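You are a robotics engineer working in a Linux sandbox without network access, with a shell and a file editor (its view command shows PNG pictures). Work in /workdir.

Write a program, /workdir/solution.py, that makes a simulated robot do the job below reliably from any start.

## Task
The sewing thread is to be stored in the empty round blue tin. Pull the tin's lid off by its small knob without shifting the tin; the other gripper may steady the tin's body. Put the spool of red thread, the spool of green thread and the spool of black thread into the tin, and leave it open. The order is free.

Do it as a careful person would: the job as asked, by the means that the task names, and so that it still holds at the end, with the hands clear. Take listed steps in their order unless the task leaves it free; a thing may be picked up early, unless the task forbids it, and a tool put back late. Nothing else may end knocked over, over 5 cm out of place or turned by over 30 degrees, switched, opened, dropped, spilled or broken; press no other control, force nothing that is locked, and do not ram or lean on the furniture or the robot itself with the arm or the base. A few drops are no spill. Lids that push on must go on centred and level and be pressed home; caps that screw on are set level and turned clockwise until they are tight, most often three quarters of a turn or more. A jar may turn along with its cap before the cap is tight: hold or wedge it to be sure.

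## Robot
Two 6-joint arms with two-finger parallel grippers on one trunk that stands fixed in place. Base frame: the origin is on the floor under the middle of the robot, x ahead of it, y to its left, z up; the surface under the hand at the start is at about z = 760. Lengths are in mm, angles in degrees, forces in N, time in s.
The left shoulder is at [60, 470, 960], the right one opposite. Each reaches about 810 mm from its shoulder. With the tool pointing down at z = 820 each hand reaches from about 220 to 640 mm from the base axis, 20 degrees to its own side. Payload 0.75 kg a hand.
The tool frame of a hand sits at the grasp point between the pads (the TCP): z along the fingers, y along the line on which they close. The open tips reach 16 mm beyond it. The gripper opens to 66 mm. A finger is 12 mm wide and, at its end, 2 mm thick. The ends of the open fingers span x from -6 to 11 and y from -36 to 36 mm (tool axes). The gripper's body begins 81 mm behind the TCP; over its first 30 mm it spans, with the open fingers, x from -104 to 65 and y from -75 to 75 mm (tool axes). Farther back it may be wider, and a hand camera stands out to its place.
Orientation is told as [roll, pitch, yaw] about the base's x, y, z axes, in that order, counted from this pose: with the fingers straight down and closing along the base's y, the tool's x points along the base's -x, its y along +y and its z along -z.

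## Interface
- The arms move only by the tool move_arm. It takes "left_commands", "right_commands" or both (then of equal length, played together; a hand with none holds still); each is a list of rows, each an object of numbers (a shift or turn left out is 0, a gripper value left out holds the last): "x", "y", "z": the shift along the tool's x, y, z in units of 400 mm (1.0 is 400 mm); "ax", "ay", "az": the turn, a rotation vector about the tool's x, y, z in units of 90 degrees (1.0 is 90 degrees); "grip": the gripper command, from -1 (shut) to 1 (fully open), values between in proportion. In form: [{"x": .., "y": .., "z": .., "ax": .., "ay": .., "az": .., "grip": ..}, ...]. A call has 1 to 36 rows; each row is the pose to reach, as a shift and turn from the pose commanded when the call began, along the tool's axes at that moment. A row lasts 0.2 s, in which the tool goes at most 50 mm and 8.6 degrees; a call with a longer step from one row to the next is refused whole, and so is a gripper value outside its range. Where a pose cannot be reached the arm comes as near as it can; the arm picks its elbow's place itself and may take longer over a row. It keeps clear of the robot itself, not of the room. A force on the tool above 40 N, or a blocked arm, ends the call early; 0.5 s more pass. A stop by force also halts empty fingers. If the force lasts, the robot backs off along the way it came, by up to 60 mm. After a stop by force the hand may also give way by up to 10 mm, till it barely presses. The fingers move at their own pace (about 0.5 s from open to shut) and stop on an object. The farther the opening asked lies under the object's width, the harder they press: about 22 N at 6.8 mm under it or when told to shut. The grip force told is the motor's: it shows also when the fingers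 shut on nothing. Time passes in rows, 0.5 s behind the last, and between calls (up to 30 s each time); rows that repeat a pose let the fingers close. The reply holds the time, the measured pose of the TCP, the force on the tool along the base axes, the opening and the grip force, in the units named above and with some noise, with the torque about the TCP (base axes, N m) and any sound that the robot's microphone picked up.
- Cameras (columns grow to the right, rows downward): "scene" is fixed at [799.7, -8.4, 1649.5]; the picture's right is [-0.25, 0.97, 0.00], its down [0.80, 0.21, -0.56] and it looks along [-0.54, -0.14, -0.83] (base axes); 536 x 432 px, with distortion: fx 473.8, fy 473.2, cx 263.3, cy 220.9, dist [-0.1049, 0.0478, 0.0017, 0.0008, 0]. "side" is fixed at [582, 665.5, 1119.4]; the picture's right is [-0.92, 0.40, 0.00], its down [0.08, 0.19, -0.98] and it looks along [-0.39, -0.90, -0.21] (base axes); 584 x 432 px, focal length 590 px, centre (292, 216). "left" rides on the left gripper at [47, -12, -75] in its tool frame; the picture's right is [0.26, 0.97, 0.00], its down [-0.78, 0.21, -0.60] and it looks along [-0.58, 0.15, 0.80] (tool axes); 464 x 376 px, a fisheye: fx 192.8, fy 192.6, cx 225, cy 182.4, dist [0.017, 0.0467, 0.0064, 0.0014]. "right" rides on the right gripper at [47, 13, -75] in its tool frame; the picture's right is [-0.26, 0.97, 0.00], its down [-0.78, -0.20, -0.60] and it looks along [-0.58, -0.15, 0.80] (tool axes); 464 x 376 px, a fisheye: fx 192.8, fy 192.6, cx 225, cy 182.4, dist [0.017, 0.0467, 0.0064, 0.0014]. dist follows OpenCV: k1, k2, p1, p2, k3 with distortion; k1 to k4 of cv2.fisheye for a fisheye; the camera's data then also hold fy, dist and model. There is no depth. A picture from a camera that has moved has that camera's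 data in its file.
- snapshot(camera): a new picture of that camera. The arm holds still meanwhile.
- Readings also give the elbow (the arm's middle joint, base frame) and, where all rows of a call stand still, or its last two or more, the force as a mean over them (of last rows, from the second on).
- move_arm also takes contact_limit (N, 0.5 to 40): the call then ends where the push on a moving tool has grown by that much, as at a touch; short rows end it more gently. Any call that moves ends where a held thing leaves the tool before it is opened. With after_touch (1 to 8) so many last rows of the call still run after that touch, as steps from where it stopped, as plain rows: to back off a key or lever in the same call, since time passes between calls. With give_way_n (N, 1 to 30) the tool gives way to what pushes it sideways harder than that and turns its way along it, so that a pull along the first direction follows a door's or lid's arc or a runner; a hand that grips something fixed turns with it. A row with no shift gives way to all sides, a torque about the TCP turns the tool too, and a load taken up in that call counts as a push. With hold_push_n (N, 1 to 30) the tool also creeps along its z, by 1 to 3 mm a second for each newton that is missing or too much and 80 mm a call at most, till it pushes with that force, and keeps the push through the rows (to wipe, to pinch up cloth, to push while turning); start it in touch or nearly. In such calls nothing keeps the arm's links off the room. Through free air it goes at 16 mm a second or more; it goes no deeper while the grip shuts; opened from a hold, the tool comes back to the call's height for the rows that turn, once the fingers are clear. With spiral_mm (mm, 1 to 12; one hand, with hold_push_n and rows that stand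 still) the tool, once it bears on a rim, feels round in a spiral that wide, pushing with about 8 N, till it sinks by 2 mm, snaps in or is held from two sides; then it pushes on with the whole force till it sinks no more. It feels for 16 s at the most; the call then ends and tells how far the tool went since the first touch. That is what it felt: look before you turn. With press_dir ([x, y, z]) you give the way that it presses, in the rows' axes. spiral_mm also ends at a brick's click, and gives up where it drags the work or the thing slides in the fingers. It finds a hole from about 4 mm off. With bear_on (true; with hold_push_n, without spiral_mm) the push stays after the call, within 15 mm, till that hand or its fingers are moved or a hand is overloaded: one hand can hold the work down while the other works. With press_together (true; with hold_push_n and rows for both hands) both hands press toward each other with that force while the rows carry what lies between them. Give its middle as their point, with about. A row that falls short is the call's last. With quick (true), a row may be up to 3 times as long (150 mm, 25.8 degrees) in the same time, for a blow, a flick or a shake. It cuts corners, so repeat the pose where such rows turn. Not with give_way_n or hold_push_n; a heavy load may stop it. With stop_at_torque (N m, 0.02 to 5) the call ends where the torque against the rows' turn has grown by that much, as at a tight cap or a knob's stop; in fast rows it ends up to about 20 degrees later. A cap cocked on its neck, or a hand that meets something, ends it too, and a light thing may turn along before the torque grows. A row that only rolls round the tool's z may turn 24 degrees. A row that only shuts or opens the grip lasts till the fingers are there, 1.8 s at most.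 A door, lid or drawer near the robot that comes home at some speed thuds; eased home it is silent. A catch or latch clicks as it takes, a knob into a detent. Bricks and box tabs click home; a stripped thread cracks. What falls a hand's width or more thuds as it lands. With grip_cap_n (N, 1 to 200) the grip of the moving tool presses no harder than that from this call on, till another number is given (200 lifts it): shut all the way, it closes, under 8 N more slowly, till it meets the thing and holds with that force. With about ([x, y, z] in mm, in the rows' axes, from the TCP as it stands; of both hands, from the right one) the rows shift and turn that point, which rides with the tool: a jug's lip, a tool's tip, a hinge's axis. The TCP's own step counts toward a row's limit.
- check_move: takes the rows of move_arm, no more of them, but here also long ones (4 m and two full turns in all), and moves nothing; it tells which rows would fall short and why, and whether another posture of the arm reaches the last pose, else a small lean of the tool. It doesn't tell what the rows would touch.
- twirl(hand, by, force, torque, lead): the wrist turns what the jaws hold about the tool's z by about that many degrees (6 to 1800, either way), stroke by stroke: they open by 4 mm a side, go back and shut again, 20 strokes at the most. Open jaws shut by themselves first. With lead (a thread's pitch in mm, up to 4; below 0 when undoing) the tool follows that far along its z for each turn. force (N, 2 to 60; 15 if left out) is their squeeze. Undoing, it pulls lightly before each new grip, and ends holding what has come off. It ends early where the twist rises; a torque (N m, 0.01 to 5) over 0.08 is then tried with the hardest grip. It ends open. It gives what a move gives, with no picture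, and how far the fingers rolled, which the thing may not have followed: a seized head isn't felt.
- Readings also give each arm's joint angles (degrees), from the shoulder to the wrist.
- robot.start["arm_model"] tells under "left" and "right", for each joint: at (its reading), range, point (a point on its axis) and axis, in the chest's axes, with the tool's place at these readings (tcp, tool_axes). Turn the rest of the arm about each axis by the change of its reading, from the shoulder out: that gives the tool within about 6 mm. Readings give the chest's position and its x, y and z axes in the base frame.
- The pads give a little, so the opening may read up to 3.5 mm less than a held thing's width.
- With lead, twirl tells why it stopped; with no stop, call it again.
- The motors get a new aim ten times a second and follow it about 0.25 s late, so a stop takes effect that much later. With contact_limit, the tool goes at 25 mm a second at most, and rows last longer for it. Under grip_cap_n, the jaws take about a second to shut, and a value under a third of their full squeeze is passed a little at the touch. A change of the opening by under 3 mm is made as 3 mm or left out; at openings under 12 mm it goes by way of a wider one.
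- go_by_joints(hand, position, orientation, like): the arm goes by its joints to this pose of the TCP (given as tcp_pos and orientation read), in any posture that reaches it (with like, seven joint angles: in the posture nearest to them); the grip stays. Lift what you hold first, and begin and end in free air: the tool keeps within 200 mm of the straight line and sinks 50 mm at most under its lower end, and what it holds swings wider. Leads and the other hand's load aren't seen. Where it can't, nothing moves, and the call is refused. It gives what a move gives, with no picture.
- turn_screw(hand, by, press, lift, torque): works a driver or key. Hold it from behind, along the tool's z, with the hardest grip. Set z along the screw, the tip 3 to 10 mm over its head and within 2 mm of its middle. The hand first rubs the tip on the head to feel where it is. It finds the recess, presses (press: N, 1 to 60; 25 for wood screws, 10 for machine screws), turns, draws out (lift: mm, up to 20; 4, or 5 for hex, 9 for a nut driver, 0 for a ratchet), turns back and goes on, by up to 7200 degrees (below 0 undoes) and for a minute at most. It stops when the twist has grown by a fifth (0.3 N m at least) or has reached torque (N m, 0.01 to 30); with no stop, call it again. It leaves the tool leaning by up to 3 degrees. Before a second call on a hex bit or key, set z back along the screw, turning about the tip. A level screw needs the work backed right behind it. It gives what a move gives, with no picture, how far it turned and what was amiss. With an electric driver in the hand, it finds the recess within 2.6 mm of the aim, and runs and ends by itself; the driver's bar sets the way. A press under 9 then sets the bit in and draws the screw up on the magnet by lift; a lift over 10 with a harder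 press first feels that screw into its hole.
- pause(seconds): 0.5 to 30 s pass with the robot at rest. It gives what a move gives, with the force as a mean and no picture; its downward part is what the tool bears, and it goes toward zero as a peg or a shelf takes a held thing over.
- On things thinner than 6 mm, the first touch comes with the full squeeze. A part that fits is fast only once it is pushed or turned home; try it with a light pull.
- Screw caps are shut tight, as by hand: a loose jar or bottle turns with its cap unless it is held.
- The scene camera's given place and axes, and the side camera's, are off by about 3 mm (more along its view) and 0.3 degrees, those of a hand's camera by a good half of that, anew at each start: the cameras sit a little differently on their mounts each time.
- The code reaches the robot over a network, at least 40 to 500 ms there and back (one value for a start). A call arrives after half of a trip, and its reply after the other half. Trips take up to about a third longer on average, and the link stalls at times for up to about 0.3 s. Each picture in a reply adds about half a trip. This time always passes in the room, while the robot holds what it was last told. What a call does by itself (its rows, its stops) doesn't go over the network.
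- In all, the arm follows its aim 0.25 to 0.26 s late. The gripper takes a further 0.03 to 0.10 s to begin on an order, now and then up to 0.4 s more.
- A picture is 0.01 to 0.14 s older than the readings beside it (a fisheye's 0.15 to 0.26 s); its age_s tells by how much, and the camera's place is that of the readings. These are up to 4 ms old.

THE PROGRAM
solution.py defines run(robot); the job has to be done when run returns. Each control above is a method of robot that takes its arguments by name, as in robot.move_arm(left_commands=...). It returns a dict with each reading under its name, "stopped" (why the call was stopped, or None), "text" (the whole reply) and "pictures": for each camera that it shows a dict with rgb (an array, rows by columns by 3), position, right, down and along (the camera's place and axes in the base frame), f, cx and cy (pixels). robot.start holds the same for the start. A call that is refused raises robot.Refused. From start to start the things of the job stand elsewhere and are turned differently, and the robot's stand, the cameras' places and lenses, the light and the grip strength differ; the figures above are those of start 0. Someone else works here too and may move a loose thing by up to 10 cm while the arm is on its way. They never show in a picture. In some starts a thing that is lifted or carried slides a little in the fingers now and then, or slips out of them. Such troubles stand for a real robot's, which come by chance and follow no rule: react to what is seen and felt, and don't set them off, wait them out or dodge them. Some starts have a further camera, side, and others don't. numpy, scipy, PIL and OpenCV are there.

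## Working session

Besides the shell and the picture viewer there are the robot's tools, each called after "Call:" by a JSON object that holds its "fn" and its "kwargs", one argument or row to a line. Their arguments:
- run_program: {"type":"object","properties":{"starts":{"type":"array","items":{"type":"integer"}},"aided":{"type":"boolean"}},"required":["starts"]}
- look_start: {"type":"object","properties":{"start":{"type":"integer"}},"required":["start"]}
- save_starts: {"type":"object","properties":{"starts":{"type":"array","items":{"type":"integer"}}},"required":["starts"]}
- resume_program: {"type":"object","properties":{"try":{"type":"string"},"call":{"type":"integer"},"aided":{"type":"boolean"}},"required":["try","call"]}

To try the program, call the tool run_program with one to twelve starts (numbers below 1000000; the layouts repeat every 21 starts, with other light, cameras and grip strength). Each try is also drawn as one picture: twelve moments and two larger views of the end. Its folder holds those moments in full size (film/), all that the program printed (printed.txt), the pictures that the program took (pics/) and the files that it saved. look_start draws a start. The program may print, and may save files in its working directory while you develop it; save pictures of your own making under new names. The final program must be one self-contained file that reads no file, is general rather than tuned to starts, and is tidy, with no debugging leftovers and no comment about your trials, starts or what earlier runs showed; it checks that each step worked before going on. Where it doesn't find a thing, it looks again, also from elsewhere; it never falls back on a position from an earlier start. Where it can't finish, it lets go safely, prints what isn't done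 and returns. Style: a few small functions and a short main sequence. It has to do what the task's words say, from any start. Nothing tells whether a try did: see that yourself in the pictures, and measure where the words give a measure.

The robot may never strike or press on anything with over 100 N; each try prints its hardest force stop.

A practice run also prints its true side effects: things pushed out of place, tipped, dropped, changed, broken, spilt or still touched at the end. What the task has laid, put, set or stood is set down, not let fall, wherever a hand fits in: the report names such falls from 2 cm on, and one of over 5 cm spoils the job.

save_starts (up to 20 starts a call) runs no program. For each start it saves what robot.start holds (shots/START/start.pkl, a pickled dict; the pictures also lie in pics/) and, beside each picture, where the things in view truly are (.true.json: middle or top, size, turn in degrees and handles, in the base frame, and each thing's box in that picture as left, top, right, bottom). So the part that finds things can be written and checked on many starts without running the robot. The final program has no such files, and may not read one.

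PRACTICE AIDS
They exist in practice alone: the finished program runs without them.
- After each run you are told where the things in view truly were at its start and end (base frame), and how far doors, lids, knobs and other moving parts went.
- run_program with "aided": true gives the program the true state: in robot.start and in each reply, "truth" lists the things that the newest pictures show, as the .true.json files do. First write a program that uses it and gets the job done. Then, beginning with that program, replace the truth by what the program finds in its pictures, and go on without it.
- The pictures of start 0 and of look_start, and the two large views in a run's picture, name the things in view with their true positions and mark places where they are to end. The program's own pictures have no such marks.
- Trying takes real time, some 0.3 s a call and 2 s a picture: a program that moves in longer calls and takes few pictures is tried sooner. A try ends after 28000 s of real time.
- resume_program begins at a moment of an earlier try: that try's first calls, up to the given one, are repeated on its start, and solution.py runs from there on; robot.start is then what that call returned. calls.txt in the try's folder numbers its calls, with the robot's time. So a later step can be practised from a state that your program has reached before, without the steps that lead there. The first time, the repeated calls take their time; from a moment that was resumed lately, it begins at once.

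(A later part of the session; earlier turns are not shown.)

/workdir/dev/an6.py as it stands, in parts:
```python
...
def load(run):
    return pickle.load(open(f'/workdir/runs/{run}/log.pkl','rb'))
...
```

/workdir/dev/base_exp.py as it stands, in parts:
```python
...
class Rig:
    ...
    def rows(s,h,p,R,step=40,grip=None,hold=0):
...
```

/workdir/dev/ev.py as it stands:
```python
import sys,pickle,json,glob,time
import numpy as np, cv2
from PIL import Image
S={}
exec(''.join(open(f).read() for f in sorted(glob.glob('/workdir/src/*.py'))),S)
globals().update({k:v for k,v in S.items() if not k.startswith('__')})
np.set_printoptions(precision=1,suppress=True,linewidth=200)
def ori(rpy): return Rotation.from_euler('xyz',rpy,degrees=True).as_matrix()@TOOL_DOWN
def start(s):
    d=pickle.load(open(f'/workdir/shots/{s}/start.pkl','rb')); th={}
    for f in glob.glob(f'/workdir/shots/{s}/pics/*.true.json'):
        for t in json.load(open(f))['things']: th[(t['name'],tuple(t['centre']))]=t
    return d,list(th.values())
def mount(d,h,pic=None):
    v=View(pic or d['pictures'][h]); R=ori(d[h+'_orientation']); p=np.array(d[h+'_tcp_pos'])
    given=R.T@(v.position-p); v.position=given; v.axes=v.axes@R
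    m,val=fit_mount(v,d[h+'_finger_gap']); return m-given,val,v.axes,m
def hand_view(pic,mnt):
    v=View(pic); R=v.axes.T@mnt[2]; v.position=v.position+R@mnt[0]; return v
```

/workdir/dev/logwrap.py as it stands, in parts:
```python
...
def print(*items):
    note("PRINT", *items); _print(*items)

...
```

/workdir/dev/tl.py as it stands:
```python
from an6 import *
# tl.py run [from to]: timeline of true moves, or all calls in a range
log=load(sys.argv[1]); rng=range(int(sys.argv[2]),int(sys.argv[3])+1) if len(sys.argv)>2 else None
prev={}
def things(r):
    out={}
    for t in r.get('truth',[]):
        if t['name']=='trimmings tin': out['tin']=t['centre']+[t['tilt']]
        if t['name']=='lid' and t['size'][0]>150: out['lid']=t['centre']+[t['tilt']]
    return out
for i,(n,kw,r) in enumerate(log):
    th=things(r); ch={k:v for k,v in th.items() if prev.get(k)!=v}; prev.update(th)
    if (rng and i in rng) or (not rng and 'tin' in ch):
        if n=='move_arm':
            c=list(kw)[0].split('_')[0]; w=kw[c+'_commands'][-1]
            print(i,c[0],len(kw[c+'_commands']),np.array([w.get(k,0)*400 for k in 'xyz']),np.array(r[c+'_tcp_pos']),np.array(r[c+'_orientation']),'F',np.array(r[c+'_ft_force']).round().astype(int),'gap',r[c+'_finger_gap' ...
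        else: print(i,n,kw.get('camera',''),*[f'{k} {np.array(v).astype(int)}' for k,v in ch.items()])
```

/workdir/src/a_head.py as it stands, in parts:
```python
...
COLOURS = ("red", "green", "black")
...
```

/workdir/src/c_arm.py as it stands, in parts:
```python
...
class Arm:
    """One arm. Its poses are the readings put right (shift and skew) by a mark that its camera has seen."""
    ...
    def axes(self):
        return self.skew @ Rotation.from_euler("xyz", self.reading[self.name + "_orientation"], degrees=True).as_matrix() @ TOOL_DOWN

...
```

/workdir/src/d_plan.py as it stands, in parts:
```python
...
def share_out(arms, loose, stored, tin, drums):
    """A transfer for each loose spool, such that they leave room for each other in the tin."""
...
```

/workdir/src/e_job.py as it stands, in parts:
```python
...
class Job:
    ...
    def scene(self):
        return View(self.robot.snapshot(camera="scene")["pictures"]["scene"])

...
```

```bash
cd /workdir; head -50 runs/014_start42/notes.txt; echo; cat runs/014_start69/notes.txt | grep -v "knob\|miss\|held" | head -120
```

```text
   3 tin [452.1 -98.1 845.    0.    0. ] 0.19 0.04
   5 tin [ 434.7 -111.9  845.     0.     0. ] 0.29 0.17
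   7 align left [14.4  5.3 -0.3] [1.8 2.5] 0.13 shift [0. 0. 0.]
  10 align right [14.8 10.9 -5.9] [1.3 3.6] 0.10 shift [0. 0. 0.]
  12 seek red [ 735.  -171.8  773.1    0.2   -1.3] 0.09
  12 seek green [ 307.3 -116.4  781.2    0.    -0. ] 0.90
  12 seek black [ 502.9 -354.9  780.7   -0.    -0. ] 0.92
  14 seek red [317.   91.5 779.5   0.   -0. ] 0.87
  14 seek green [ 683.1 -442.7  775.4   -1.2   -0.7] 0.03
  14 seek black [ 461.5 -346.1  775.9   -0.     0. ] 0.79
  17 spot [ 398.7 -539.9  760. ] 26.12
  19 lid [ 1.2 -5.6  0.4] [ 0.6 -1.5] 0.15
  20 lid [ 3.3 -9.8  2.4] [ 0.7 -1.7] 0.14
  25 knob [ 2.1  0.8 23.1] 0.15
  34 knob [-1.2 -0.3  0.6] 0.13
  44 foot 1.00 0.23
  44 PRINT Trouble: the tin came up with its lid
  57 sunk [ 0.7  0.6 -0.3] 6.10
  63 tin [449.7 -92.8 845.    0.    0. ] 0.61 0.07
  65 tin [ 423.9 -105.3  845.     0.     0. ] 0.91 0.08
  68 tin [ 442.3 -112.9  845.     0.     0. ] 0.82 0.16
  70 stray [470.  -97.1 776.5   0.   -0.5] 0.03
  72 stray [ 430.1 -104.3  817.1    0.    -0. ] 0.16
  75 spot [ 398.7 -539.9  760. ] 27.00
  77 lid [ 2.6 -2.9 -0.1] [ 0.6 -1.1] 0.15
  79 lid [ 4.6 -9.5  2. ] [ 1.4 -1.4] 0.14
  85 knob [ 2.3  2.6 22.4] 0.15
  92 knob [-0.1  0.6 -0.5] 0.13
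  96 sunk [-0.4  0.7 -1.3] 4.10
 107 foot 0.99 0.09
 107 PRINT Trouble: the tin came up with its lid
 121 sunk [1.2 0.2 0. ] 7.40
 127 tin [452.8 -89.6 845.    0.    0. ] 0.61 0.09
 129 tin [ 424.1 -102.4  845.     0.     0. ] 0.92 0.09
 132 tin [ 442.1 -108.   845.     0.     0. ] 0.79 0.17
 134 stray [ 459.2 -155.7  796.5    0.     0.3] 0.06
 136 stray [ 431.2 -103.4  815.7    0.    -0. ] 0.14
 139 spot [ 406.7 -543.9  760. ] 31.06
 141 lid [ 4.7 -4.8  0.6] [ 0.6 -1.5] 0.14
 143 lid [ 5.5 -7.4  3.2] [ 0.4 -1.5] 0.14
 150 knob [ 1.7  0.4 22.2] 0.16
 157 knob [-0.1 -0.1  0.4] 0.14
 160 sunk [ 0.5 -0.6 -0.8] 2.80
 171 foot 0.93 0.15
 171 PRINT Trouble: the tin came up with its lid
 184 sunk [-0.1  1.7  1.3] 7.70
 189 tin [458.5 -31.2 845.    0.    0. ] 0.24 0.03
 191 tin [424.6 -99.2 845.    0.    0. ] 0.98 0.11
 193 stray [ 470.4 -111.2  775.2    0.1   -0.1] 0.03
 195 stray [ 431.3 -102.6  817.7    0.    -0.1] 0.11

   3 tin [449.6 -89.3 845.    0.    0. ] 0.19 0.08
   5 tin [ 464.3 -107.6  845.     0.     0. ] 0.27 0.15
   7 align left [-9.7 -4.6  5.5] [-1.8  1.1] 0.14 shift [0. 0. 0.]
  10 align right [-18.9   6.8  -1.5] [ 4.6 -1.8] 0.13 shift [0. 0. 0.]
  12 seek red [ 734.  -252.   780.    -0.3   -0.6] 0.11
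  12 seek green [ 307.  -181.3  780.5    0.    -0. ] 0.94
  12 seek black [ 489.9 -371.6  780.7   -0.    -0. ] 0.98
  14 seek red [476.1  85.3 779.1  -0.   -0. ] 0.78
  14 seek green [ 464.3 -107.6  781.5    0.     0. ] 0.00
  14 seek black [ 514.6 -399.8  779.9   -0.     0. ] 0.95
  17 spot [ 448.3 -579.6  760. ] 31.00
  19 lid [-2.5 -0.4  2.6] [ 0.2 -0.2] 0.16
  20 lid [-3.3 -2.2  3.1] [0.3 0.1] 0.15
  57 foot 0.89 0.80
  57 PRINT INJECTED lid [ -3. -85.  47.] 0.00
  58 PRINT Trouble: the right hand lost its load
  63 tin [ 445.8 -217.6  845.     0.     0. ] 0.32 0.07
  65 tin [ 465.  -111.8  845.     0.     0. ] 0.12 0.15
  67 stray [ 444.8 -239.8  805.2   -0.1   -0.4] 0.12
  69 spot [ 448.3 -579.6  760. ] 30.03
  72 lid [  -1.4 -145.8  -17.9] [ -2.9 -29. ] 0.13
  76 lid [   3.8 -141.1  -12.5] [ -3.  -30.6] 0.16
  94 sunk [-0.2 -1.2 -4. ] 2.90
 104 foot 1.00 1.00
 128 sunk [ 3.2 -1.4 -2.5] 7.50
 139 tin [447.7 -91.3 845.    0.    0. ] 0.05 0.08
 141 tin [ 467.1 -110.9  845.     0.     0. ] 0.02 0.21
 141 plan green right 16.69
 142 grasp 16.69 0.00
 145 spool green [ 13.  -25.4   0.5  -0.    0. ] 0.75
 145 grasp 16.62 0.00
 149 spool green [ 3.6  2.8 -3.1  0.  -0. ] 0.76
 156 spool green [-2.6  3.7  3.7 -0.   0. ] 0.58
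 160 spool green [ 0.4 -0.6  0.1  0.  -0. ] 0.68
 164 PRINT INJECTED spool [ -0.   0. 100.] 0.00
 165 PRINT Trouble: the right hand lost its load
 170 tin [449.8 -97.9 845.    0.    0. ] 0.04 0.06
 172 tin [ 466.7 -110.1  845.     0.     0. ] 0.00 0.20
 174 seek green [ 458.9 -270.   773.5   -0.8   -1.5] 0.32
 176 seek green [ 479.7 -282.1  774.4    1.4   -0.7] 0.74
 176 plan black right 16.26
 177 grasp 15.96 0.00
 180 spool black [ 14.9 -11.   -0.7  -0.    0. ] 0.67
 180 grasp 15.73 0.00
 184 spool black [ 0.8  1.8 -0.2  0.  -0. ] 0.63
 190 spool black [-2.9  0.9  3.1  0.   0. ] 0.40
 194 spool black [-0.3 -1.2 -0.1 -0.  -0. ] 0.51
 200 place [-38.5  -5.5 -59.6] 16.11
 202 align right [-5.5 -0.9  2.1] [0.8 0.4] 0.26 shift [ 9.1 -3.   1.2]
 207 align right [ 1.3 -7.2  0.4] [-0.2 -0. ] 0.22 shift [13.5 -2.7 -1.3]
 218 sunk [ 0.3 -0.3  0.3] 4.30
 228 tin [451.  -99.6 845.    0.    0. ] 0.02 0.05
 230 tin [ 464.9 -110.3  845.     0.     0. ] 0.13 0.22
 232 stray [ 389.1 -142.5  796.7    0.8    0.8] 0.02
 234 stray [ 417.9 -107.8  820.5   -0.7   -0. ] 0.03
 237 stray [ 420.  -605.4  745.5    0.1    0.1] 0.11
 239 seek black [422.8 -51.2 772.2  -1.6  -0.6] 0.33
 241 seek black [ 428.3 -120.7  781.    -0.     0. ] 0.87
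 244 seek black [ 426.9 -116.8  781.6   -0.     0. ] 0.90
 247 seek black [ 429.6 -108.4  779.6   -0.     0. ] 0.96
 250 seek black [ 511.5 -179.1  773.4    0.7   -1.4] 0.23
 253 seek black [457.9 -99.9 774.1  -0.5  -1.5] 0.21
 256 seek black [ 442.2 -123.3  773.6    0.7   -1.5] 0.24
 259 seek black [ 494.5 -169.2  773.4   -0.9   -1.2] 0.22
 262 seek black [445.9 -80.  766.5  -0.9  -1. ] 0.38
 264 seek black [431.  151.  772.7  -1.5   0.2] 0.42
 266 seek black [ 429.2 -119.5  782.1   -0.1    0. ] 0.80
 269 seek black [ 427.5 -117.8  781.4   -0.    -0. ] 0.95
 272 seek black [ 429.4 -107.9  779.7   -0.     0. ] 0.95
 275 seek black [ 430.5 -447.2  775.2   -1.6   -0.3] 0.47
 278 seek black [545.6 202.1 774.9  -1.6  -0.3] 0.36
 281 seek black [ 544.4 -416.9  775.     1.5   -0.3] 0.38
 284 seek black [668.6  27.  773.6   0.2  -1.6] 0.30
 287 seek black [ 615.8 -481.7  775.    -1.6   -0.2] 0.37
 289 spot [ 392.3 -727.6  760. ] -22.21
 292 spot [444.3 292.4 760. ] 27.25
 295 lid [  17.5 -568.5  -84.1] [ 2.6 10.8] 0.06
 296 PRINT stopped: stopped in row 3 (left hand): the force on the tool passed its limit at 40 N (the readings are from after the stop); the commanded pose is now the mea
 297 PRINT stopped: stopped in row 3 (left hand): the force on the tool passed its limit at 40 N (the readings are from after the stop); the commanded pose is now the mea
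 297 PRINT Trouble: the left arm is blocked
 299 PRINT stopped: stopped in row 2 (left hand): the force on the tool passed its limit at 40 N (the readings are from after the stop); the commanded pose is now the mea
 301 tin [ 455.7 -109.6  845.     0.     0. ] 0.00 0.04
 303 tin [ 463.9 -110.8  845.     0.     0. ] 0.00 0.20
 305 stray [468.4 -97.1 772.8  -0.2  -0. ] 0.01
 307 stray [440.1 -94.  833.7  -0.1   0.2] 0.02
 310 stray [ 420.2 -602.9  746.2    0.1    0.1] 0.11
 310 plan green right 14.39
 310 grasp 10.87 0.00
 313 spool green [ 2.8 20.4  0.8 -0.  -0.2] 0.61
 313 grasp 10.20 15.00
 318 spool green [-3.7  2.8 -1.2 -0.1 -0. ] 0.58
 325 spool green [-3.9 -7.4  1.3  0.1  0. ] 0.48
 328 spool green [ 1.3 -2.   0.  -0.   0. ] 0.49
 332 spool green [-0.3  0.5  0.4 -0.  -0. ] 0.48
 339 place [ 27.5 -27.5 -65. ] 7.17
 342 align right [ 4.2  2.1 -5.3] [-0.3 -0.8] 0.14 shift [12.3  4.6 -1.6]
 348 align right [ 2.3 -1.6  0.3] [ 0.1 -0.1] 0.08 shift [8.6 3.5 4. ]
 358 sunk [0.1 0.2 0.2] 3.90
 370 tin [ 447.3 -105.2  845.     0.     0. ] 0.06 0.04
 372 tin [ 465.9 -109.8  845.     0.     0. ] 0.01 0.22
 374 seek green [ 464.3 -107.6  781.5    0.     0. ] -0.00
 376 seek green [ 501.5 -132.2  773.7   -0.3   -1.6] 0.39
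 379 seek green [ 490.6 -139.5  776.    -0.4   -1.5] 0.43
 382 seek green [ 464.3 -107.6  781.5    0.     0. ] 0.00
 385 seek green [ 464.3 -107.6  781.5    0.     0. ] 0.00
 388 seek green [480.2 -89.  771.8   0.7  -1.6] 0.11
 391 seek green [539.3 -45.8 772.7  -0.4  -1.4] 0.02
 394 seek green [ 503.8 -118.3  772.7   -0.3   -1.6] 0.57
 394 plan black right 13.77
 395 grasp 13.77 0.00
 398 spool black [ 20.4 -29.    0.6   0.2  -0.2] 0.01
 398 PRINT Trouble: the black spool is not where it was
 401 tin [450.5 -91.8 845.    0.    0. ] 0.02 0.06
 403 tin [ 465.5 -110.2  845.     0.     0. ] 0.01 0.23
 405 seek green [ 464.3 -107.6  781.5    0.     0. ] -0.00
 407 seek green [ 499.7 -135.   774.9   -0.4   -1.5] 0.41
 410 seek green [ 491.1 -135.7  776.5   -0.5   -1.5] 0.47
 413 seek green [ 464.3 -107.6  781.5    0.     0. ] 0.00
 416 seek green [ 464.3 -107.6  781.5    0.     0. ] 0.00
 419 seek green [479.8 -87.9 770.4   1.2  -1.7] 0.10
```

```bash
cd /workdir/dev; python3 tl.py 014_start69 288 302; cat pics.py
```

```text
288 r 7 [  82.9 -170.7  -69.2] [ 439.4 -509.7 1051.8] [1.6 5.2 0.2] F [19 -2  5] gap 66.0 
289 snapshot right
290 r 3 [68.6 36.2 28.3] [ 367.3 -476.5 1033.5] [1.2 5.3 0.3] F [15 -2  6] gap 66.0 
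291 l 7 [ -73.  -178.1   -2.3] [ 433.7  292.8 1052.2] [-1.  -1.1 -0.2] F [-16   9 -10] gap 66.0 
292 snapshot left
293 l 20 [ 142.4 -501.3  126.6] [ 296.8 -211.9  925.4] [ -9.  -44.6 -49. ] F [-10  34  -2] gap 66.0 
294 l 3 [53.9  6.  59.2] [ 297.3 -220.2  851.9] [-10.  -45.5 -48.6] F [ 2 -7  6] gap 66.0 
295 snapshot left
296 l 3 [-74.  -11.  -83.3] [ 295.7 -215.2  878.2] [ -9.3 -44.8 -48.8] F [-2  7  4] gap 66.0 stopped in row 3 (left hand): the force on the tool passed its limit at 40 N (the readings are from after the stop); the commanded pose is now the measured one
297 l 3 [-59.8  -7.1 -62.9] [ 296.5 -212.9  901.7] [ -9.6 -45.3 -48.8] F [0 2 5] gap 66.0 stopped in row 3 (left hand): the force on the tool passed its limit at 40 N (the readings are from after the stop); the commanded pose is now the measured one
298 l 3 [-45.1  -7.2 -46. ] [ 294.5 -210.   925.9] [ -9.3 -45.2 -49.5] F [ 2 -7 -6] gap 66.0 
299 l 25 [ 251.9  422.6 -482.5] [ 295.9 -205.7  940. ] [-10.2 -45.8 -48. ] F [-9 33 -4] gap 66.0 stopped in row 2 (left hand): the force on the tool passed its limit at 40 N (the readings are from after the stop); the commanded pose is now the measured one
300 l 25 [ 246.3  428.1 -475.7] [ 369.4  464.8 1027.5] [-2.5 -2.4 -0.6] F [-14  -1  -8] gap 66.0 
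301 snapshot scene
302 l 20 [  45.5 -535.9   52.3] [323.9 -69.7 990.6] [ -0.5 -40.2   0.3] F [-7 30 -7] gap 66.0 
from an6 import *
# pics.py k ncols run:idx,idx ...
k=float(sys.argv[1]); ims=[]
for a in sys.argv[3:]:
    run,idx=a.split(':'); log=load(run)
    for i in idx.split(','):
        pic=list(log[int(i)][2]['pictures'].values())[0]; im=big(pic,k,0.8); im=cv2.resize(im,(int(464*k),int(376*k)))
        cv2.putText(im,f'{run} {i}',(5,int(365*k)),0,0.6,(255,255,0),1); ims.append(im)
sheet(ims,int(sys.argv[2]))
```

```bash
cd /workdir/dev; cat moved.py; python3 moved.py 0; python3 - <<'E'
import json,glob,numpy as np
for s in range(21):
    f=glob.glob(f'/workdir/shots/{s}/pics/*scene.true.json')[0]
    T=json.load(open(f))['things']
    tin=[t for t in T if 'tin' in t['name']][0]['centre']
    print(s,tin[:2],[(t['centre'][:2],int(np.hypot(t['centre'][0]-tin[0],t['centre'][1]-tin[1]))) for t in T if 'spool' in t['name']])
E
```

```text
from an6 import *
import glob,os
# moved.py prefix: jumps of spools not in a hand, and slides of things in a hand
runs=sorted(os.path.basename(p) for a in sys.argv[1:] for p in glob.glob(f'/workdir/runs/{a}*'))
for run in runs:
    log=load(run); last=log[0][2]; prev={}; rel={}
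    for i,(n,kw,r) in enumerate(log):
        if n=='move_arm': last=r
        sp=[t for t in r.get('truth',[]) if t['name']=='thread spool' or t['name']=='lid' and t['size'][0]>150]
        for h in ('left','right'):
            p=np.array(last[h+'_tcp_pos']); R=ori(last[h+'_orientation'])
            if 12<last[h+'_finger_gap']<30 and last[h+'_finger_force']>5 and sp:
                t=min(sp,key=lambda t:np.linalg.norm(t['centre']-p)); q=(t['centre']-p)@R
                if h in rel and (abs(q[2]-rel[h][0][2])>4 or abs(t['tilt']-rel[h][1])>7): print(run,i,h,t['name'],'slid',q-rel[h][0],'tilt',rel[h][1],t['tilt'],'gap',last[h+'_finger_gap'])
                rel[h]=q,t['tilt']
            else: rel.pop(h,None)
        free=[tuple(t['centre']) for t in sp if t['name']=='thread spool' and t['centre'][2]<783]
        gaps=min(last[h+'_finger_gap'] for h in ('left','right'))
        for c in free:
            if prev and all(np.linalg.norm(np.subtract(c,q))>5 for q in prev):
                print(run,i,'spool now at',c,'hand dist',min(np.linalg.norm(np.array(last[h+'_tcp_pos'])-c) for h in ('left','right')).round())
        prev.update({c:1 for c in free})
0 [450.0, -100.0] [([339.0, 92.0], 221), ([308.0, -123.0], 143), ([503.0, -361.0], 266)]
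1 [500.0, 50.0] [([370.0, 168.0], 175), ([361.0, -177.0], 266), ([478.0, -167.0], 218)]
2 [500.0, 50.0] [([432.0, 191.0], 156), ([364.0, -143.0], 236), ([459.0, -193.0], 246)]
3 [450.0, -100.0] [([383.0, 97.0], 208), ([394.0, -312.0], 219), ([410.0, -257.0], 162)]
4 [450.0, -100.0] [([407.0, 31.0], 137), ([448.0, -316.0], 216), ([520.0, -359.0], 268)]
5 [450.0, -100.0] [([304.0, 66.0], 221), ([374.0, -395.0], 304), ([544.0, -257.0], 182)]
6 [450.0, -100.0] [([459.0, 93.0], 193), ([309.0, -191.0], 167), ([490.0, -378.0], 280)]
7 [450.0, -100.0] [([388.0, 81.0], 191), ([369.0, -295.0], 211), ([441.0, -419.0], 319)]
8 [550.0, 0.0] [([519.0, 210.0], 212), ([470.0, -192.0], 208), ([516.0, -138.0], 142)]
9 [450.0, -100.0] [([439.0, 82.0], 182), ([345.0, -382.0], 300), ([534.0, -351.0], 264)]
10 [500.0, 50.0] [([482.0, 201.0], 152), ([455.0, -155.0], 209), ([509.0, -241.0], 291)]
11 [450.0, 0.0] [([349.0, 179.0], 205), ([323.0, -164.0], 207), ([521.0, -134.0], 151)]
12 [450.0, -100.0] [([304.0, 151.0], 290), ([463.0, -291.0], 191), ([428.0, -231.0], 132)]
13 [450.0, -100.0] [([325.0, 146.0], 275), ([509.0, -241.0], 152), ([514.0, -301.0], 210)]
14 [450.0, -100.0] [([476.0, 57.0], 159), ([372.0, -312.0], 225), ([515.0, -288.0], 198)]
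15 [450.0, -100.0] [([488.0, 78.0], 182), ([402.0, -324.0], 229), ([464.0, -376.0], 276)]
16 [450.0, 0.0] [([432.0, 155.0], 156), ([389.0, -151.0], 162), ([542.0, -187.0], 208)]
17 [450.0, -100.0] [([325.0, 45.0], 191), ([357.0, -314.0], 233), ([468.0, -249.0], 150)]
18 [450.0, -100.0] [([354.0, 195.0], 310), ([397.0, -277.0], 184), ([456.0, -264.0], 164)]
19 [450.0, 0.0] [([467.0, 179.0], 179), ([335.0, -142.0], 182), ([506.0, -206.0], 213)]
20 [450.0, -100.0] [([440.0, 40.0], 140), ([424.0, -369.0], 270), ([423.0, -266.0], 168)]Traceback (most recent call last):
  File "/workdir/dev/moved.py", line 6, in <module>
    log=load(run); last=log[0][2]; prev={}; rel={}
                        ~~~~~~^^^
IndexError: tuple index out of range
```

```bash
cd /workdir/dev; cat an6.py | head -30; python3 moved.py 008 009 010 011 014 2>&1 | grep "now at"
```

```text
from ev import *
def load(run):
    return pickle.load(open(f'/workdir/runs/{run}/log.pkl','rb'))
def shots(log):
    last=log[0][2]
    for i,(n,kw,r) in enumerate(log):
        if n=='move_arm': last=r
        if n=='snapshot': yield i,kw['camera'],r,last
if __name__=='__main__':
    log=load('006_start1')
    print(len(log))
    for i,c,r,last in shots(log):
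        print(i,c,last.get(c+'_tcp_pos'),last.get(c+'_orientation'),[(t['name'],t['centre']) for t in r.get('truth',[]) if 'tin' in t['name'] or 'spool' in t['name']][:6])
    print(log[0][2]['truth'])
def mounts(log):
    out={}
    for c in('left','right'):
        v0=View(log[0][2]['pictures'][c]); R0=ori(log[0][2][c+'_orientation']); g=R0.T@(v0.position-np.array(log[0][2][c+'_tcp_pos']))
        c_=[]
        for pic,gap in [(log[0][2]['pictures'][c],66)]+[(r['pictures'][c],last[c+'_finger_gap']) for i,cc,r,last in shots(log) if cc==c]:
            if gap<60: continue
            v=View(pic); v.position=g; v.axes=v0.axes@R0
            m,val=fit_mount(v,gap); c_.append((m-g,val,v0.axes@R0,m))
        out[c]=max(c_,key=lambda x:x[1])
    return out
def circle(p,r,h=0,n=60):
    ax=axis_of(p); a=unit(np.cross(ax,[0.3,1,0.01])); b=np.cross(ax,a); t=ring(n)
    return p[:3]+h*ax+r*(np.outer(np.cos(t),a)+np.outer(np.sin(t),b))
def draw(im,v,pts,k,col=(255,0,0)):
    for u in v.pixel(pts):
008_start8 246 spool now at (515.0, -161.0, 774.0) hand dist 156.0
008_start8 279 spool now at (510.0, -162.0, 782.0) hand dist 10.0
008_start8 302 spool now at (505.0, -162.0, 774.0) hand dist 152.0
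008_start8 330 spool now at (502.0, -165.0, 779.0) hand dist 7.0
008_start8 509 spool now at (501.0, -133.0, 774.0) hand dist 156.0
008_start8 541 spool now at (499.0, -135.0, 780.0) hand dist 6.0
008_start8 559 spool now at (517.0, -184.0, 782.0) hand dist 155.0
009_start0 85 spool now at (351.0, -192.0, 781.0) hand dist 105.0
009_start0 86 spool now at (358.0, -203.0, 781.0) hand dist 105.0
010_start26 99 spool now at (377.0, 125.0, 781.0) hand dist 118.0
010_start28 82 spool now at (420.0, -276.0, 781.0) hand dist 93.0
010_start30 138 spool now at (536.0, -290.0, 781.0) hand dist 98.0
010_start32 100 spool now at (353.0, -217.0, 781.0) hand dist 88.0
010_start32 101 spool now at (369.0, -246.0, 781.0) hand dist 107.0
011_start33 39 spool now at (471.0, -215.0, 781.0) hand dist 144.0
011_start50 232 spool now at (533.0, 38.0, 778.0) hand dist 153.0
014_start33 35 spool now at (472.0, -209.0, 781.0) hand dist 147.0
014_start33 55 spool now at (347.0, -210.0, 781.0) hand dist 131.0
014_start33 56 spool now at (336.0, -207.0, 781.0) hand dist 141.0
014_start33 250 spool now at (333.0, -228.0, 774.0) hand dist 150.0
014_start33 311 spool now at (478.0, -101.0, 782.0) hand dist 9.0
014_start42 477 spool now at (479.0, -271.0, 774.0) hand dist 167.0
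014_start42 647 spool now at (421.0, -97.0, 778.0) hand dist 35.0
014_start53 51 spool now at (334.0, 180.0, 781.0) hand dist 190.0
014_start53 209 spool now at (338.0, 31.0, 774.0) hand dist 214.0
014_start53 311 spool now at (428.0, 27.0, 780.0) hand dist 16.0
014_start58 38 spool now at (550.0, -173.0, 781.0) hand dist 186.0
014_start58 185 spool now at (534.0, 191.0, 774.0) hand dist 188.0
014_start58 296 spool now at (464.0, -49.0, 778.0) hand dist 24.0
014_start59 252 spool now at (391.0, -304.0, 774.0) hand dist 191.0
014_start59 307 spool now at (466.0, -119.0, 778.0) hand dist 16.0
014_start69 165 spool now at (460.0, -268.0, 774.0) hand dist 209.0
014_start69 354 spool now at (478.0, -124.0, 780.0) hand dist 16.0
```

```bash
cd /workdir/dev; cat > force.py <<'E'
from an6 import *
import glob,os
runs=sorted(os.path.basename(p) for a in sys.argv[1:] for p in glob.glob(f'/workdir/runs/{a}*'))
for run in runs:
    log=load(run); rows=[]
    for i,(n,kw,r) in enumerate(log):
        if n=='move_arm':
            h=list(kw)[0].split('_')[0]
            rows.append((np.linalg.norm(r[h+'_ft_force']),i,h[0],np.round(r[h+'_tcp_pos']),round(r[h+'_joint angles'][3]),bool(r['stopped'])))
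    rows.sort(key=lambda x:-x[0])
    print(run,len(log),'stops',sum(r[-1] for r in rows),' | '.join('%.0f N @%d %s %s elb %d'%r[:5] for r in rows[:2]))
E
python3 force.py 009 010 011 014
```

```text
009_start0 272 stops 0 33 N @167 r [344.  84. 799.] elb 48 | 29 N @236 r [ 506. -122.  909.] elb 48
009_start2 270 stops 0 35 N @193 l [472.  64. 881.] elb 40 | 34 N @101 l [ 353. -153.  805.] elb 49
009_start3 240 stops 0 31 N @198 r [385.  95. 808.] elb 48 | 29 N @186 r [379.  94. 886.] elb 44
009_start8 230 stops 0 39 N @208 r [540.  38. 857.] elb 42 | 34 N @220 r [542.  41. 822.] elb 43
010_start26 295 stops 0 39 N @244 r [378. 123. 808.] elb 44 | 35 N @251 r [377. 126. 836.] elb 43
010_start27 237 stops 0 37 N @195 r [470.  78. 830.] elb 46 | 37 N @148 r [478. -70. 901.] elb 42
010_start28 245 stops 0 31 N @156 r [383.  84. 805.] elb 49 | 28 N @4 l [431. -63. 947.] elb 48
010_start30 270 stops 0 39 N @175 r [488. -63. 899.] elb 42 | 36 N @174 r [487. -61. 916.] elb 39
010_start31 260 stops 0 38 N @228 r [516.  34. 813.] elb 40 | 37 N @232 r [513.  30. 869.] elb 40
010_start32 268 stops 0 39 N @156 r [432. -40. 930.] elb 37 | 37 N @189 l [432.  29. 873.] elb 39
010_start33 270 stops 0 35 N @214 r [309. 142. 800.] elb 41 | 34 N @207 r [309. 141. 827.] elb 40
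010_start34 244 stops 0 30 N @4 l [432. -68. 947.] elb 45 | 30 N @241 l [330. -54. 984.] elb 43
010_start36 224 stops 0 38 N @218 l [ 472. -102.  887.] elb 39 | 34 N @194 l [470. -96. 927.] elb 39
010_start38 230 stops 0 35 N @152 r [484. -70. 895.] elb 47 | 31 N @151 r [487. -68. 912.] elb 44
010_start40 220 stops 0 36 N @15 l [449.  -9. 913.] elb 46 | 35 N @16 l [448.  -7. 903.] elb 48
010_start41 251 stops 0 39 N @99 r [480. -67. 896.] elb 43 | 36 N @235 l [ 479. -109.  881.] elb 40
011_start33 184 stops 0 33 N @16 r [ 455. -103.  923.] elb 50 | 32 N @79 r [312. 142. 886.] elb 42
011_start42 311 stops 2 29 N @266 r [345.  85. 828.] elb 49 | 28 N @31 r [ 455. -102.  914.] elb 50
011_start44 293 stops 0 37 N @276 r [485.  32. 927.] elb 39 | 37 N @277 r [485.  32. 927.] elb 40
011_start45 286 stops 1 29 N @16 r [451. -97. 916.] elb 55 | 29 N @241 r [382.  95. 887.] elb 42
011_start50 239 stops 0 37 N @197 l [593.   7. 825.] elb 41 | 36 N @199 l [595.   6. 856.] elb 39
011_start53 113 stops 0 33 N @38 l [453.   6. 894.] elb 52 | 33 N @16 l [455.   7. 918.] elb 48
014_start33 346 stops 0 36 N @139 r [310. 142. 872.] elb 44 | 33 N @138 r [311. 145. 887.] elb 39
014_start42 676 stops 0 34 N @325 r [462. -99. 919.] elb 45 | 33 N @390 r [ 466. -101.  917.] elb 44
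014_start53 328 stops 0 36 N @169 r [427. -31. 842.] elb 43 | 34 N @16 l [455.   6. 916.] elb 47
014_start58 314 stops 0 35 N @230 r [482.  52. 809.] elb 40 | 34 N @20 r [450.   3. 904.] elb 49
014_start59 343 stops 0 33 N @174 r [477. -66. 924.] elb 40 | 33 N @149 r [478. -70. 928.] elb 40
014_start69 508 stops 3 35 N @293 l [ 297. -212.  925.] elb 36 | 35 N @375 l [326. -69. 992.] elb 42
```

```bash
cd /workdir/dev; grep -h "stopped" ../runs/011_start4[25]/notes.txt | cut -c1-150; python3 - <<'E'
from an6 import *
import glob,os
runs=sorted(os.path.basename(p) for a in ('009','010','011','014') for p in glob.glob(f'/workdir/runs/{a}*'))
rows=[]
for run in runs:
    for i,(n,kw,r) in enumerate(load(run)):
        if n=='move_arm':
            h=list(kw)[0].split('_')[0]
            rows.append((np.linalg.norm(r[h+'_ft_force']),r[h+'_joint angles'][3],*r[h+'_ft_force']))
rows=np.array(rows)
print(np.histogram(rows[:,0],np.arange(20,46,2))[0])
for lo in range(30,80,4):
    m=(rows[:,1]>=lo)&(rows[:,1]<lo+4)
    if m.any(): print(lo,m.sum(),np.percentile(rows[m,0],[50,90,99,100]).round())
log=load('010_start26'); print(log[244][2]['text'])
E
```

```text
  89 PRINT stopped: stopped in row 3 (right hand): the held thing left the tool; the commanded pose is now the measured one
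 128 PRINT stopped: stopped in row 13 (right hand): the held thing left the tool; the commanded pose is now the measured one
  66 PRINT stopped: stopped in row 3 (right hand): the held thing left the tool; the commanded pose is now the measured one
[118 138 140 149 122  97  94  37  16   5   0   0]
34 32 [29. 34. 38. 39.]
38 401 [11. 33. 37. 39.]
42 360 [18. 32. 37. 39.]
46 393 [10. 31. 35. 35.]
50 503 [10. 28. 34. 35.]
54 396 [10. 25. 31. 33.]
58 263 [ 9. 24. 31. 32.]
62 287 [ 9. 24. 28. 30.]
66 272 [ 9. 22. 26. 27.]
70 252 [ 9. 20. 24. 26.]
74 325 [ 9. 19. 24. 26.]
78 142 [ 8. 17. 21. 21.]
time: 363.7
left_tcp_pos: [384.6, 474.0, 1034.6]
left_orientation: [0.4, -0.9, 0.0]
left_ft_force: [-2.3, -0.6, -0.7]
left_wrist_torque: [0.04, -0.08, 0.0]
left_finger_gap: 66.0
left_finger_force: 0.1
left_joint angles: [-0.5, -6.9, 0.0, 102.8, -0.4, 83.2, -0.4]
left_elbow: [83.0, 469.9, 1264.9]
right_tcp_pos: [377.9, 123.4, 807.8]
right_orientation: [1.1, -27.5, 61.4]
right_ft_force: [18.4, 33.6, -5.8]
right_wrist_torque: [-0.35, 0.21, -0.02]
right_finger_gap: 65.7
right_finger_force: 0.0
right_joint angles: [61.5, 60.2, 0.0, 43.9, 1.4, 48.5, -0.9]
right_elbow: [198.2, -215.1, 1058.1]
right joints allow a turn about the tool's z of: [170.0, -170.0]
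chest position: [0.0, -0.0, 959.9]
chest axes: [[1.0, 0.0, 0.0], [0.0, 1.0, 0.0], [0.0, 0.0, 1.0]]
```

```bash
cd /workdir/dev; cat ev.py | head -20; cat > plan5.py <<'E'
from ev import *
import json,glob
def setup(s):
    st=pickle.load(open(f'/workdir/shots/{s}/start.pkl','rb'))
    class R: start=st
    T=json.load(open(glob.glob(f'/workdir/shots/{s}/pics/*scene.true.json')[0]))['things']
    tin=np.r_[[t for t in T if 'tin' in t['name']][0]['centre'][:2],845.]
    sp={c:np.r_[t['centre'][:2],781.5,0,0] for c,t in zip(COLOURS,[t for t in T if 'spool' in t['name']])}
    return [Arm(R,'left'),Arm(R,'right')],tin,sp
def sim(arms,tin,loose):
    loose=dict(loose); stored=[]; out=[]
    while loose:
        plans=share_out(arms,loose,stored,tin,[tin])
        c=max(plans,key=lambda c:plans[c].room); p=plans[c]; del loose[c]
        if p.arm is None: out.append('none'); continue
        lean=np.degrees(np.arccos(min(1,-p.axes[2,2])))
        out.append('%s %4.1f/%2.0f'%(p.arm.name[0],p.room+0.06*lean,lean)); stored.append(p.place)
    return out
if __name__=='__main__':
    for s in range(21):
        arms,tin,sp=setup(s); line=[]
        for k in (0.97,0.955):
            for a in arms: a.reach=k*(a.upper_arm+a.forearm)
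            line.append('  '.join(sim(arms,tin,sp)))
        print('%2d'%s,'   ||   '.join(line),flush=True)
E
time python3 plan5.py
```

```text
import sys,pickle,json,glob,time
import numpy as np, cv2
from PIL import Image
S={}
exec(''.join(open(f).read() for f in sorted(glob.glob('/workdir/src/*.py'))),S)
globals().update({k:v for k,v in S.items() if not k.startswith('__')})
np.set_printoptions(precision=1,suppress=True,linewidth=200)
def ori(rpy): return Rotation.from_euler('xyz',rpy,degrees=True).as_matrix()@TOOL_DOWN
def start(s):
    d=pickle.load(open(f'/workdir/shots/{s}/start.pkl','rb')); th={}
    for f in glob.glob(f'/workdir/shots/{s}/pics/*.true.json'):
        for t in json.load(open(f))['things']: th[(t['name'],tuple(t['centre']))]=t
    return d,list(th.values())
def mount(d,h,pic=None):
    v=View(pic or d['pictures'][h]); R=ori(d[h+'_orientation']); p=np.array(d[h+'_tcp_pos'])
    given=R.T@(v.position-p); v.position=given; v.axes=v.axes@R
    m,val=fit_mount(v,d[h+'_finger_gap']); return m-given,val,v.axes,m
def hand_view(pic,mnt):
    v=View(pic); R=v.axes.T@mnt[2]; v.position=v.position+R@mnt[0]; return v
 0 r 16.7/ 0  r 17.5/15  r 16.3/ 0   ||   r 16.7/ 0  r 17.7/21  r 16.3/ 0
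 1 l 16.7/ 0  r 11.6/36  r  6.1/21   ||   l 16.6/ 0  r  6.2/27  r  3.8/39
 2 l 16.7/ 0  l 18.0/33  r  6.1/21   ||   l 16.6/ 0  l 18.0/33  r  6.2/27
 3 r 16.7/ 0  r 17.8/24  r 16.3/ 0   ||   r 16.7/ 0  r 17.8/24  r 16.3/ 0
 4 r 16.7/ 0  r 16.8/ 9  l  8.7/39   ||   r 16.7/ 0  r 16.7/ 9  l  1.4/39
 5 r 17.0/ 6  r 16.4/ 0  r 16.4/ 0   ||   r 16.6/ 0  r 17.5/15  r 16.3/ 0
 6 r 16.7/ 0  r 17.0/ 6  r 10.5/33   ||   r 16.7/ 0  r 16.3/ 0  r  8.8/36
 7 r 16.7/ 0  r 17.7/21  r 16.3/ 0   ||   r 16.7/ 0  r 17.8/24  r 16.3/ 0
 8 r 11.7/24  l 10.2/39  r  9.3/39   ||   r  8.6/39  r  6.7/27  l  4.7/39
 9 r 16.7/ 0  r 16.8/ 9  l  8.7/39   ||   r 16.7/ 0  r 16.3/ 0  r  7.3/36
10 l 16.7/ 0  r 11.6/36  r  6.1/21   ||   l 17.5/33  r  6.4/27  r  6.9/39
11 l 16.7/ 0  r 16.7/ 0  r 17.8/27   ||   l 16.6/ 3  r 16.5/ 3  r 18.0/30
12 r 16.7/ 0  r 16.7/ 9  r 17.7/27   ||   r 16.7/ 0  r 17.3/15  r 17.2/30
13 r 16.7/ 0  r 16.3/ 0  r 17.8/27   ||   r 16.7/ 0  r 17.0/ 6  r 16.7/36
14 r 16.7/ 0  r 16.8/ 9  l  8.6/39   ||   r 16.7/ 0  r 16.8/ 9  l  1.4/39
15 r 16.7/ 0  r 16.8/ 9  l  8.6/39   ||   r 16.7/ 0  r 16.7/ 9  l  1.4/39
16 l 16.7/ 0  r 16.7/ 0  r 17.8/27   ||   l 16.6/ 3  r 16.5/ 3  r 18.0/30
17 r 16.9/ 3  r 16.2/ 0  r 16.1/12   ||   r 17.0/ 6  r 16.4/ 0  r 16.4/ 0
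18 r 16.7/ 0  r 16.8/ 9  l  8.7/39   ||   r 16.7/ 0  r 16.7/ 9  l  1.4/39
19 l 16.7/ 0  r 16.7/ 0  r 17.8/27   ||   l 16.6/ 3  r 16.5/ 3  r 18.0/30
20 r 16.7/ 0  r 16.8/ 9  l  8.6/39   ||   r 16.7/ 0  r 16.7/ 9  l  1.4/39
real	6m26.725s
user	6m25.348s
sys	0m0.299s
```

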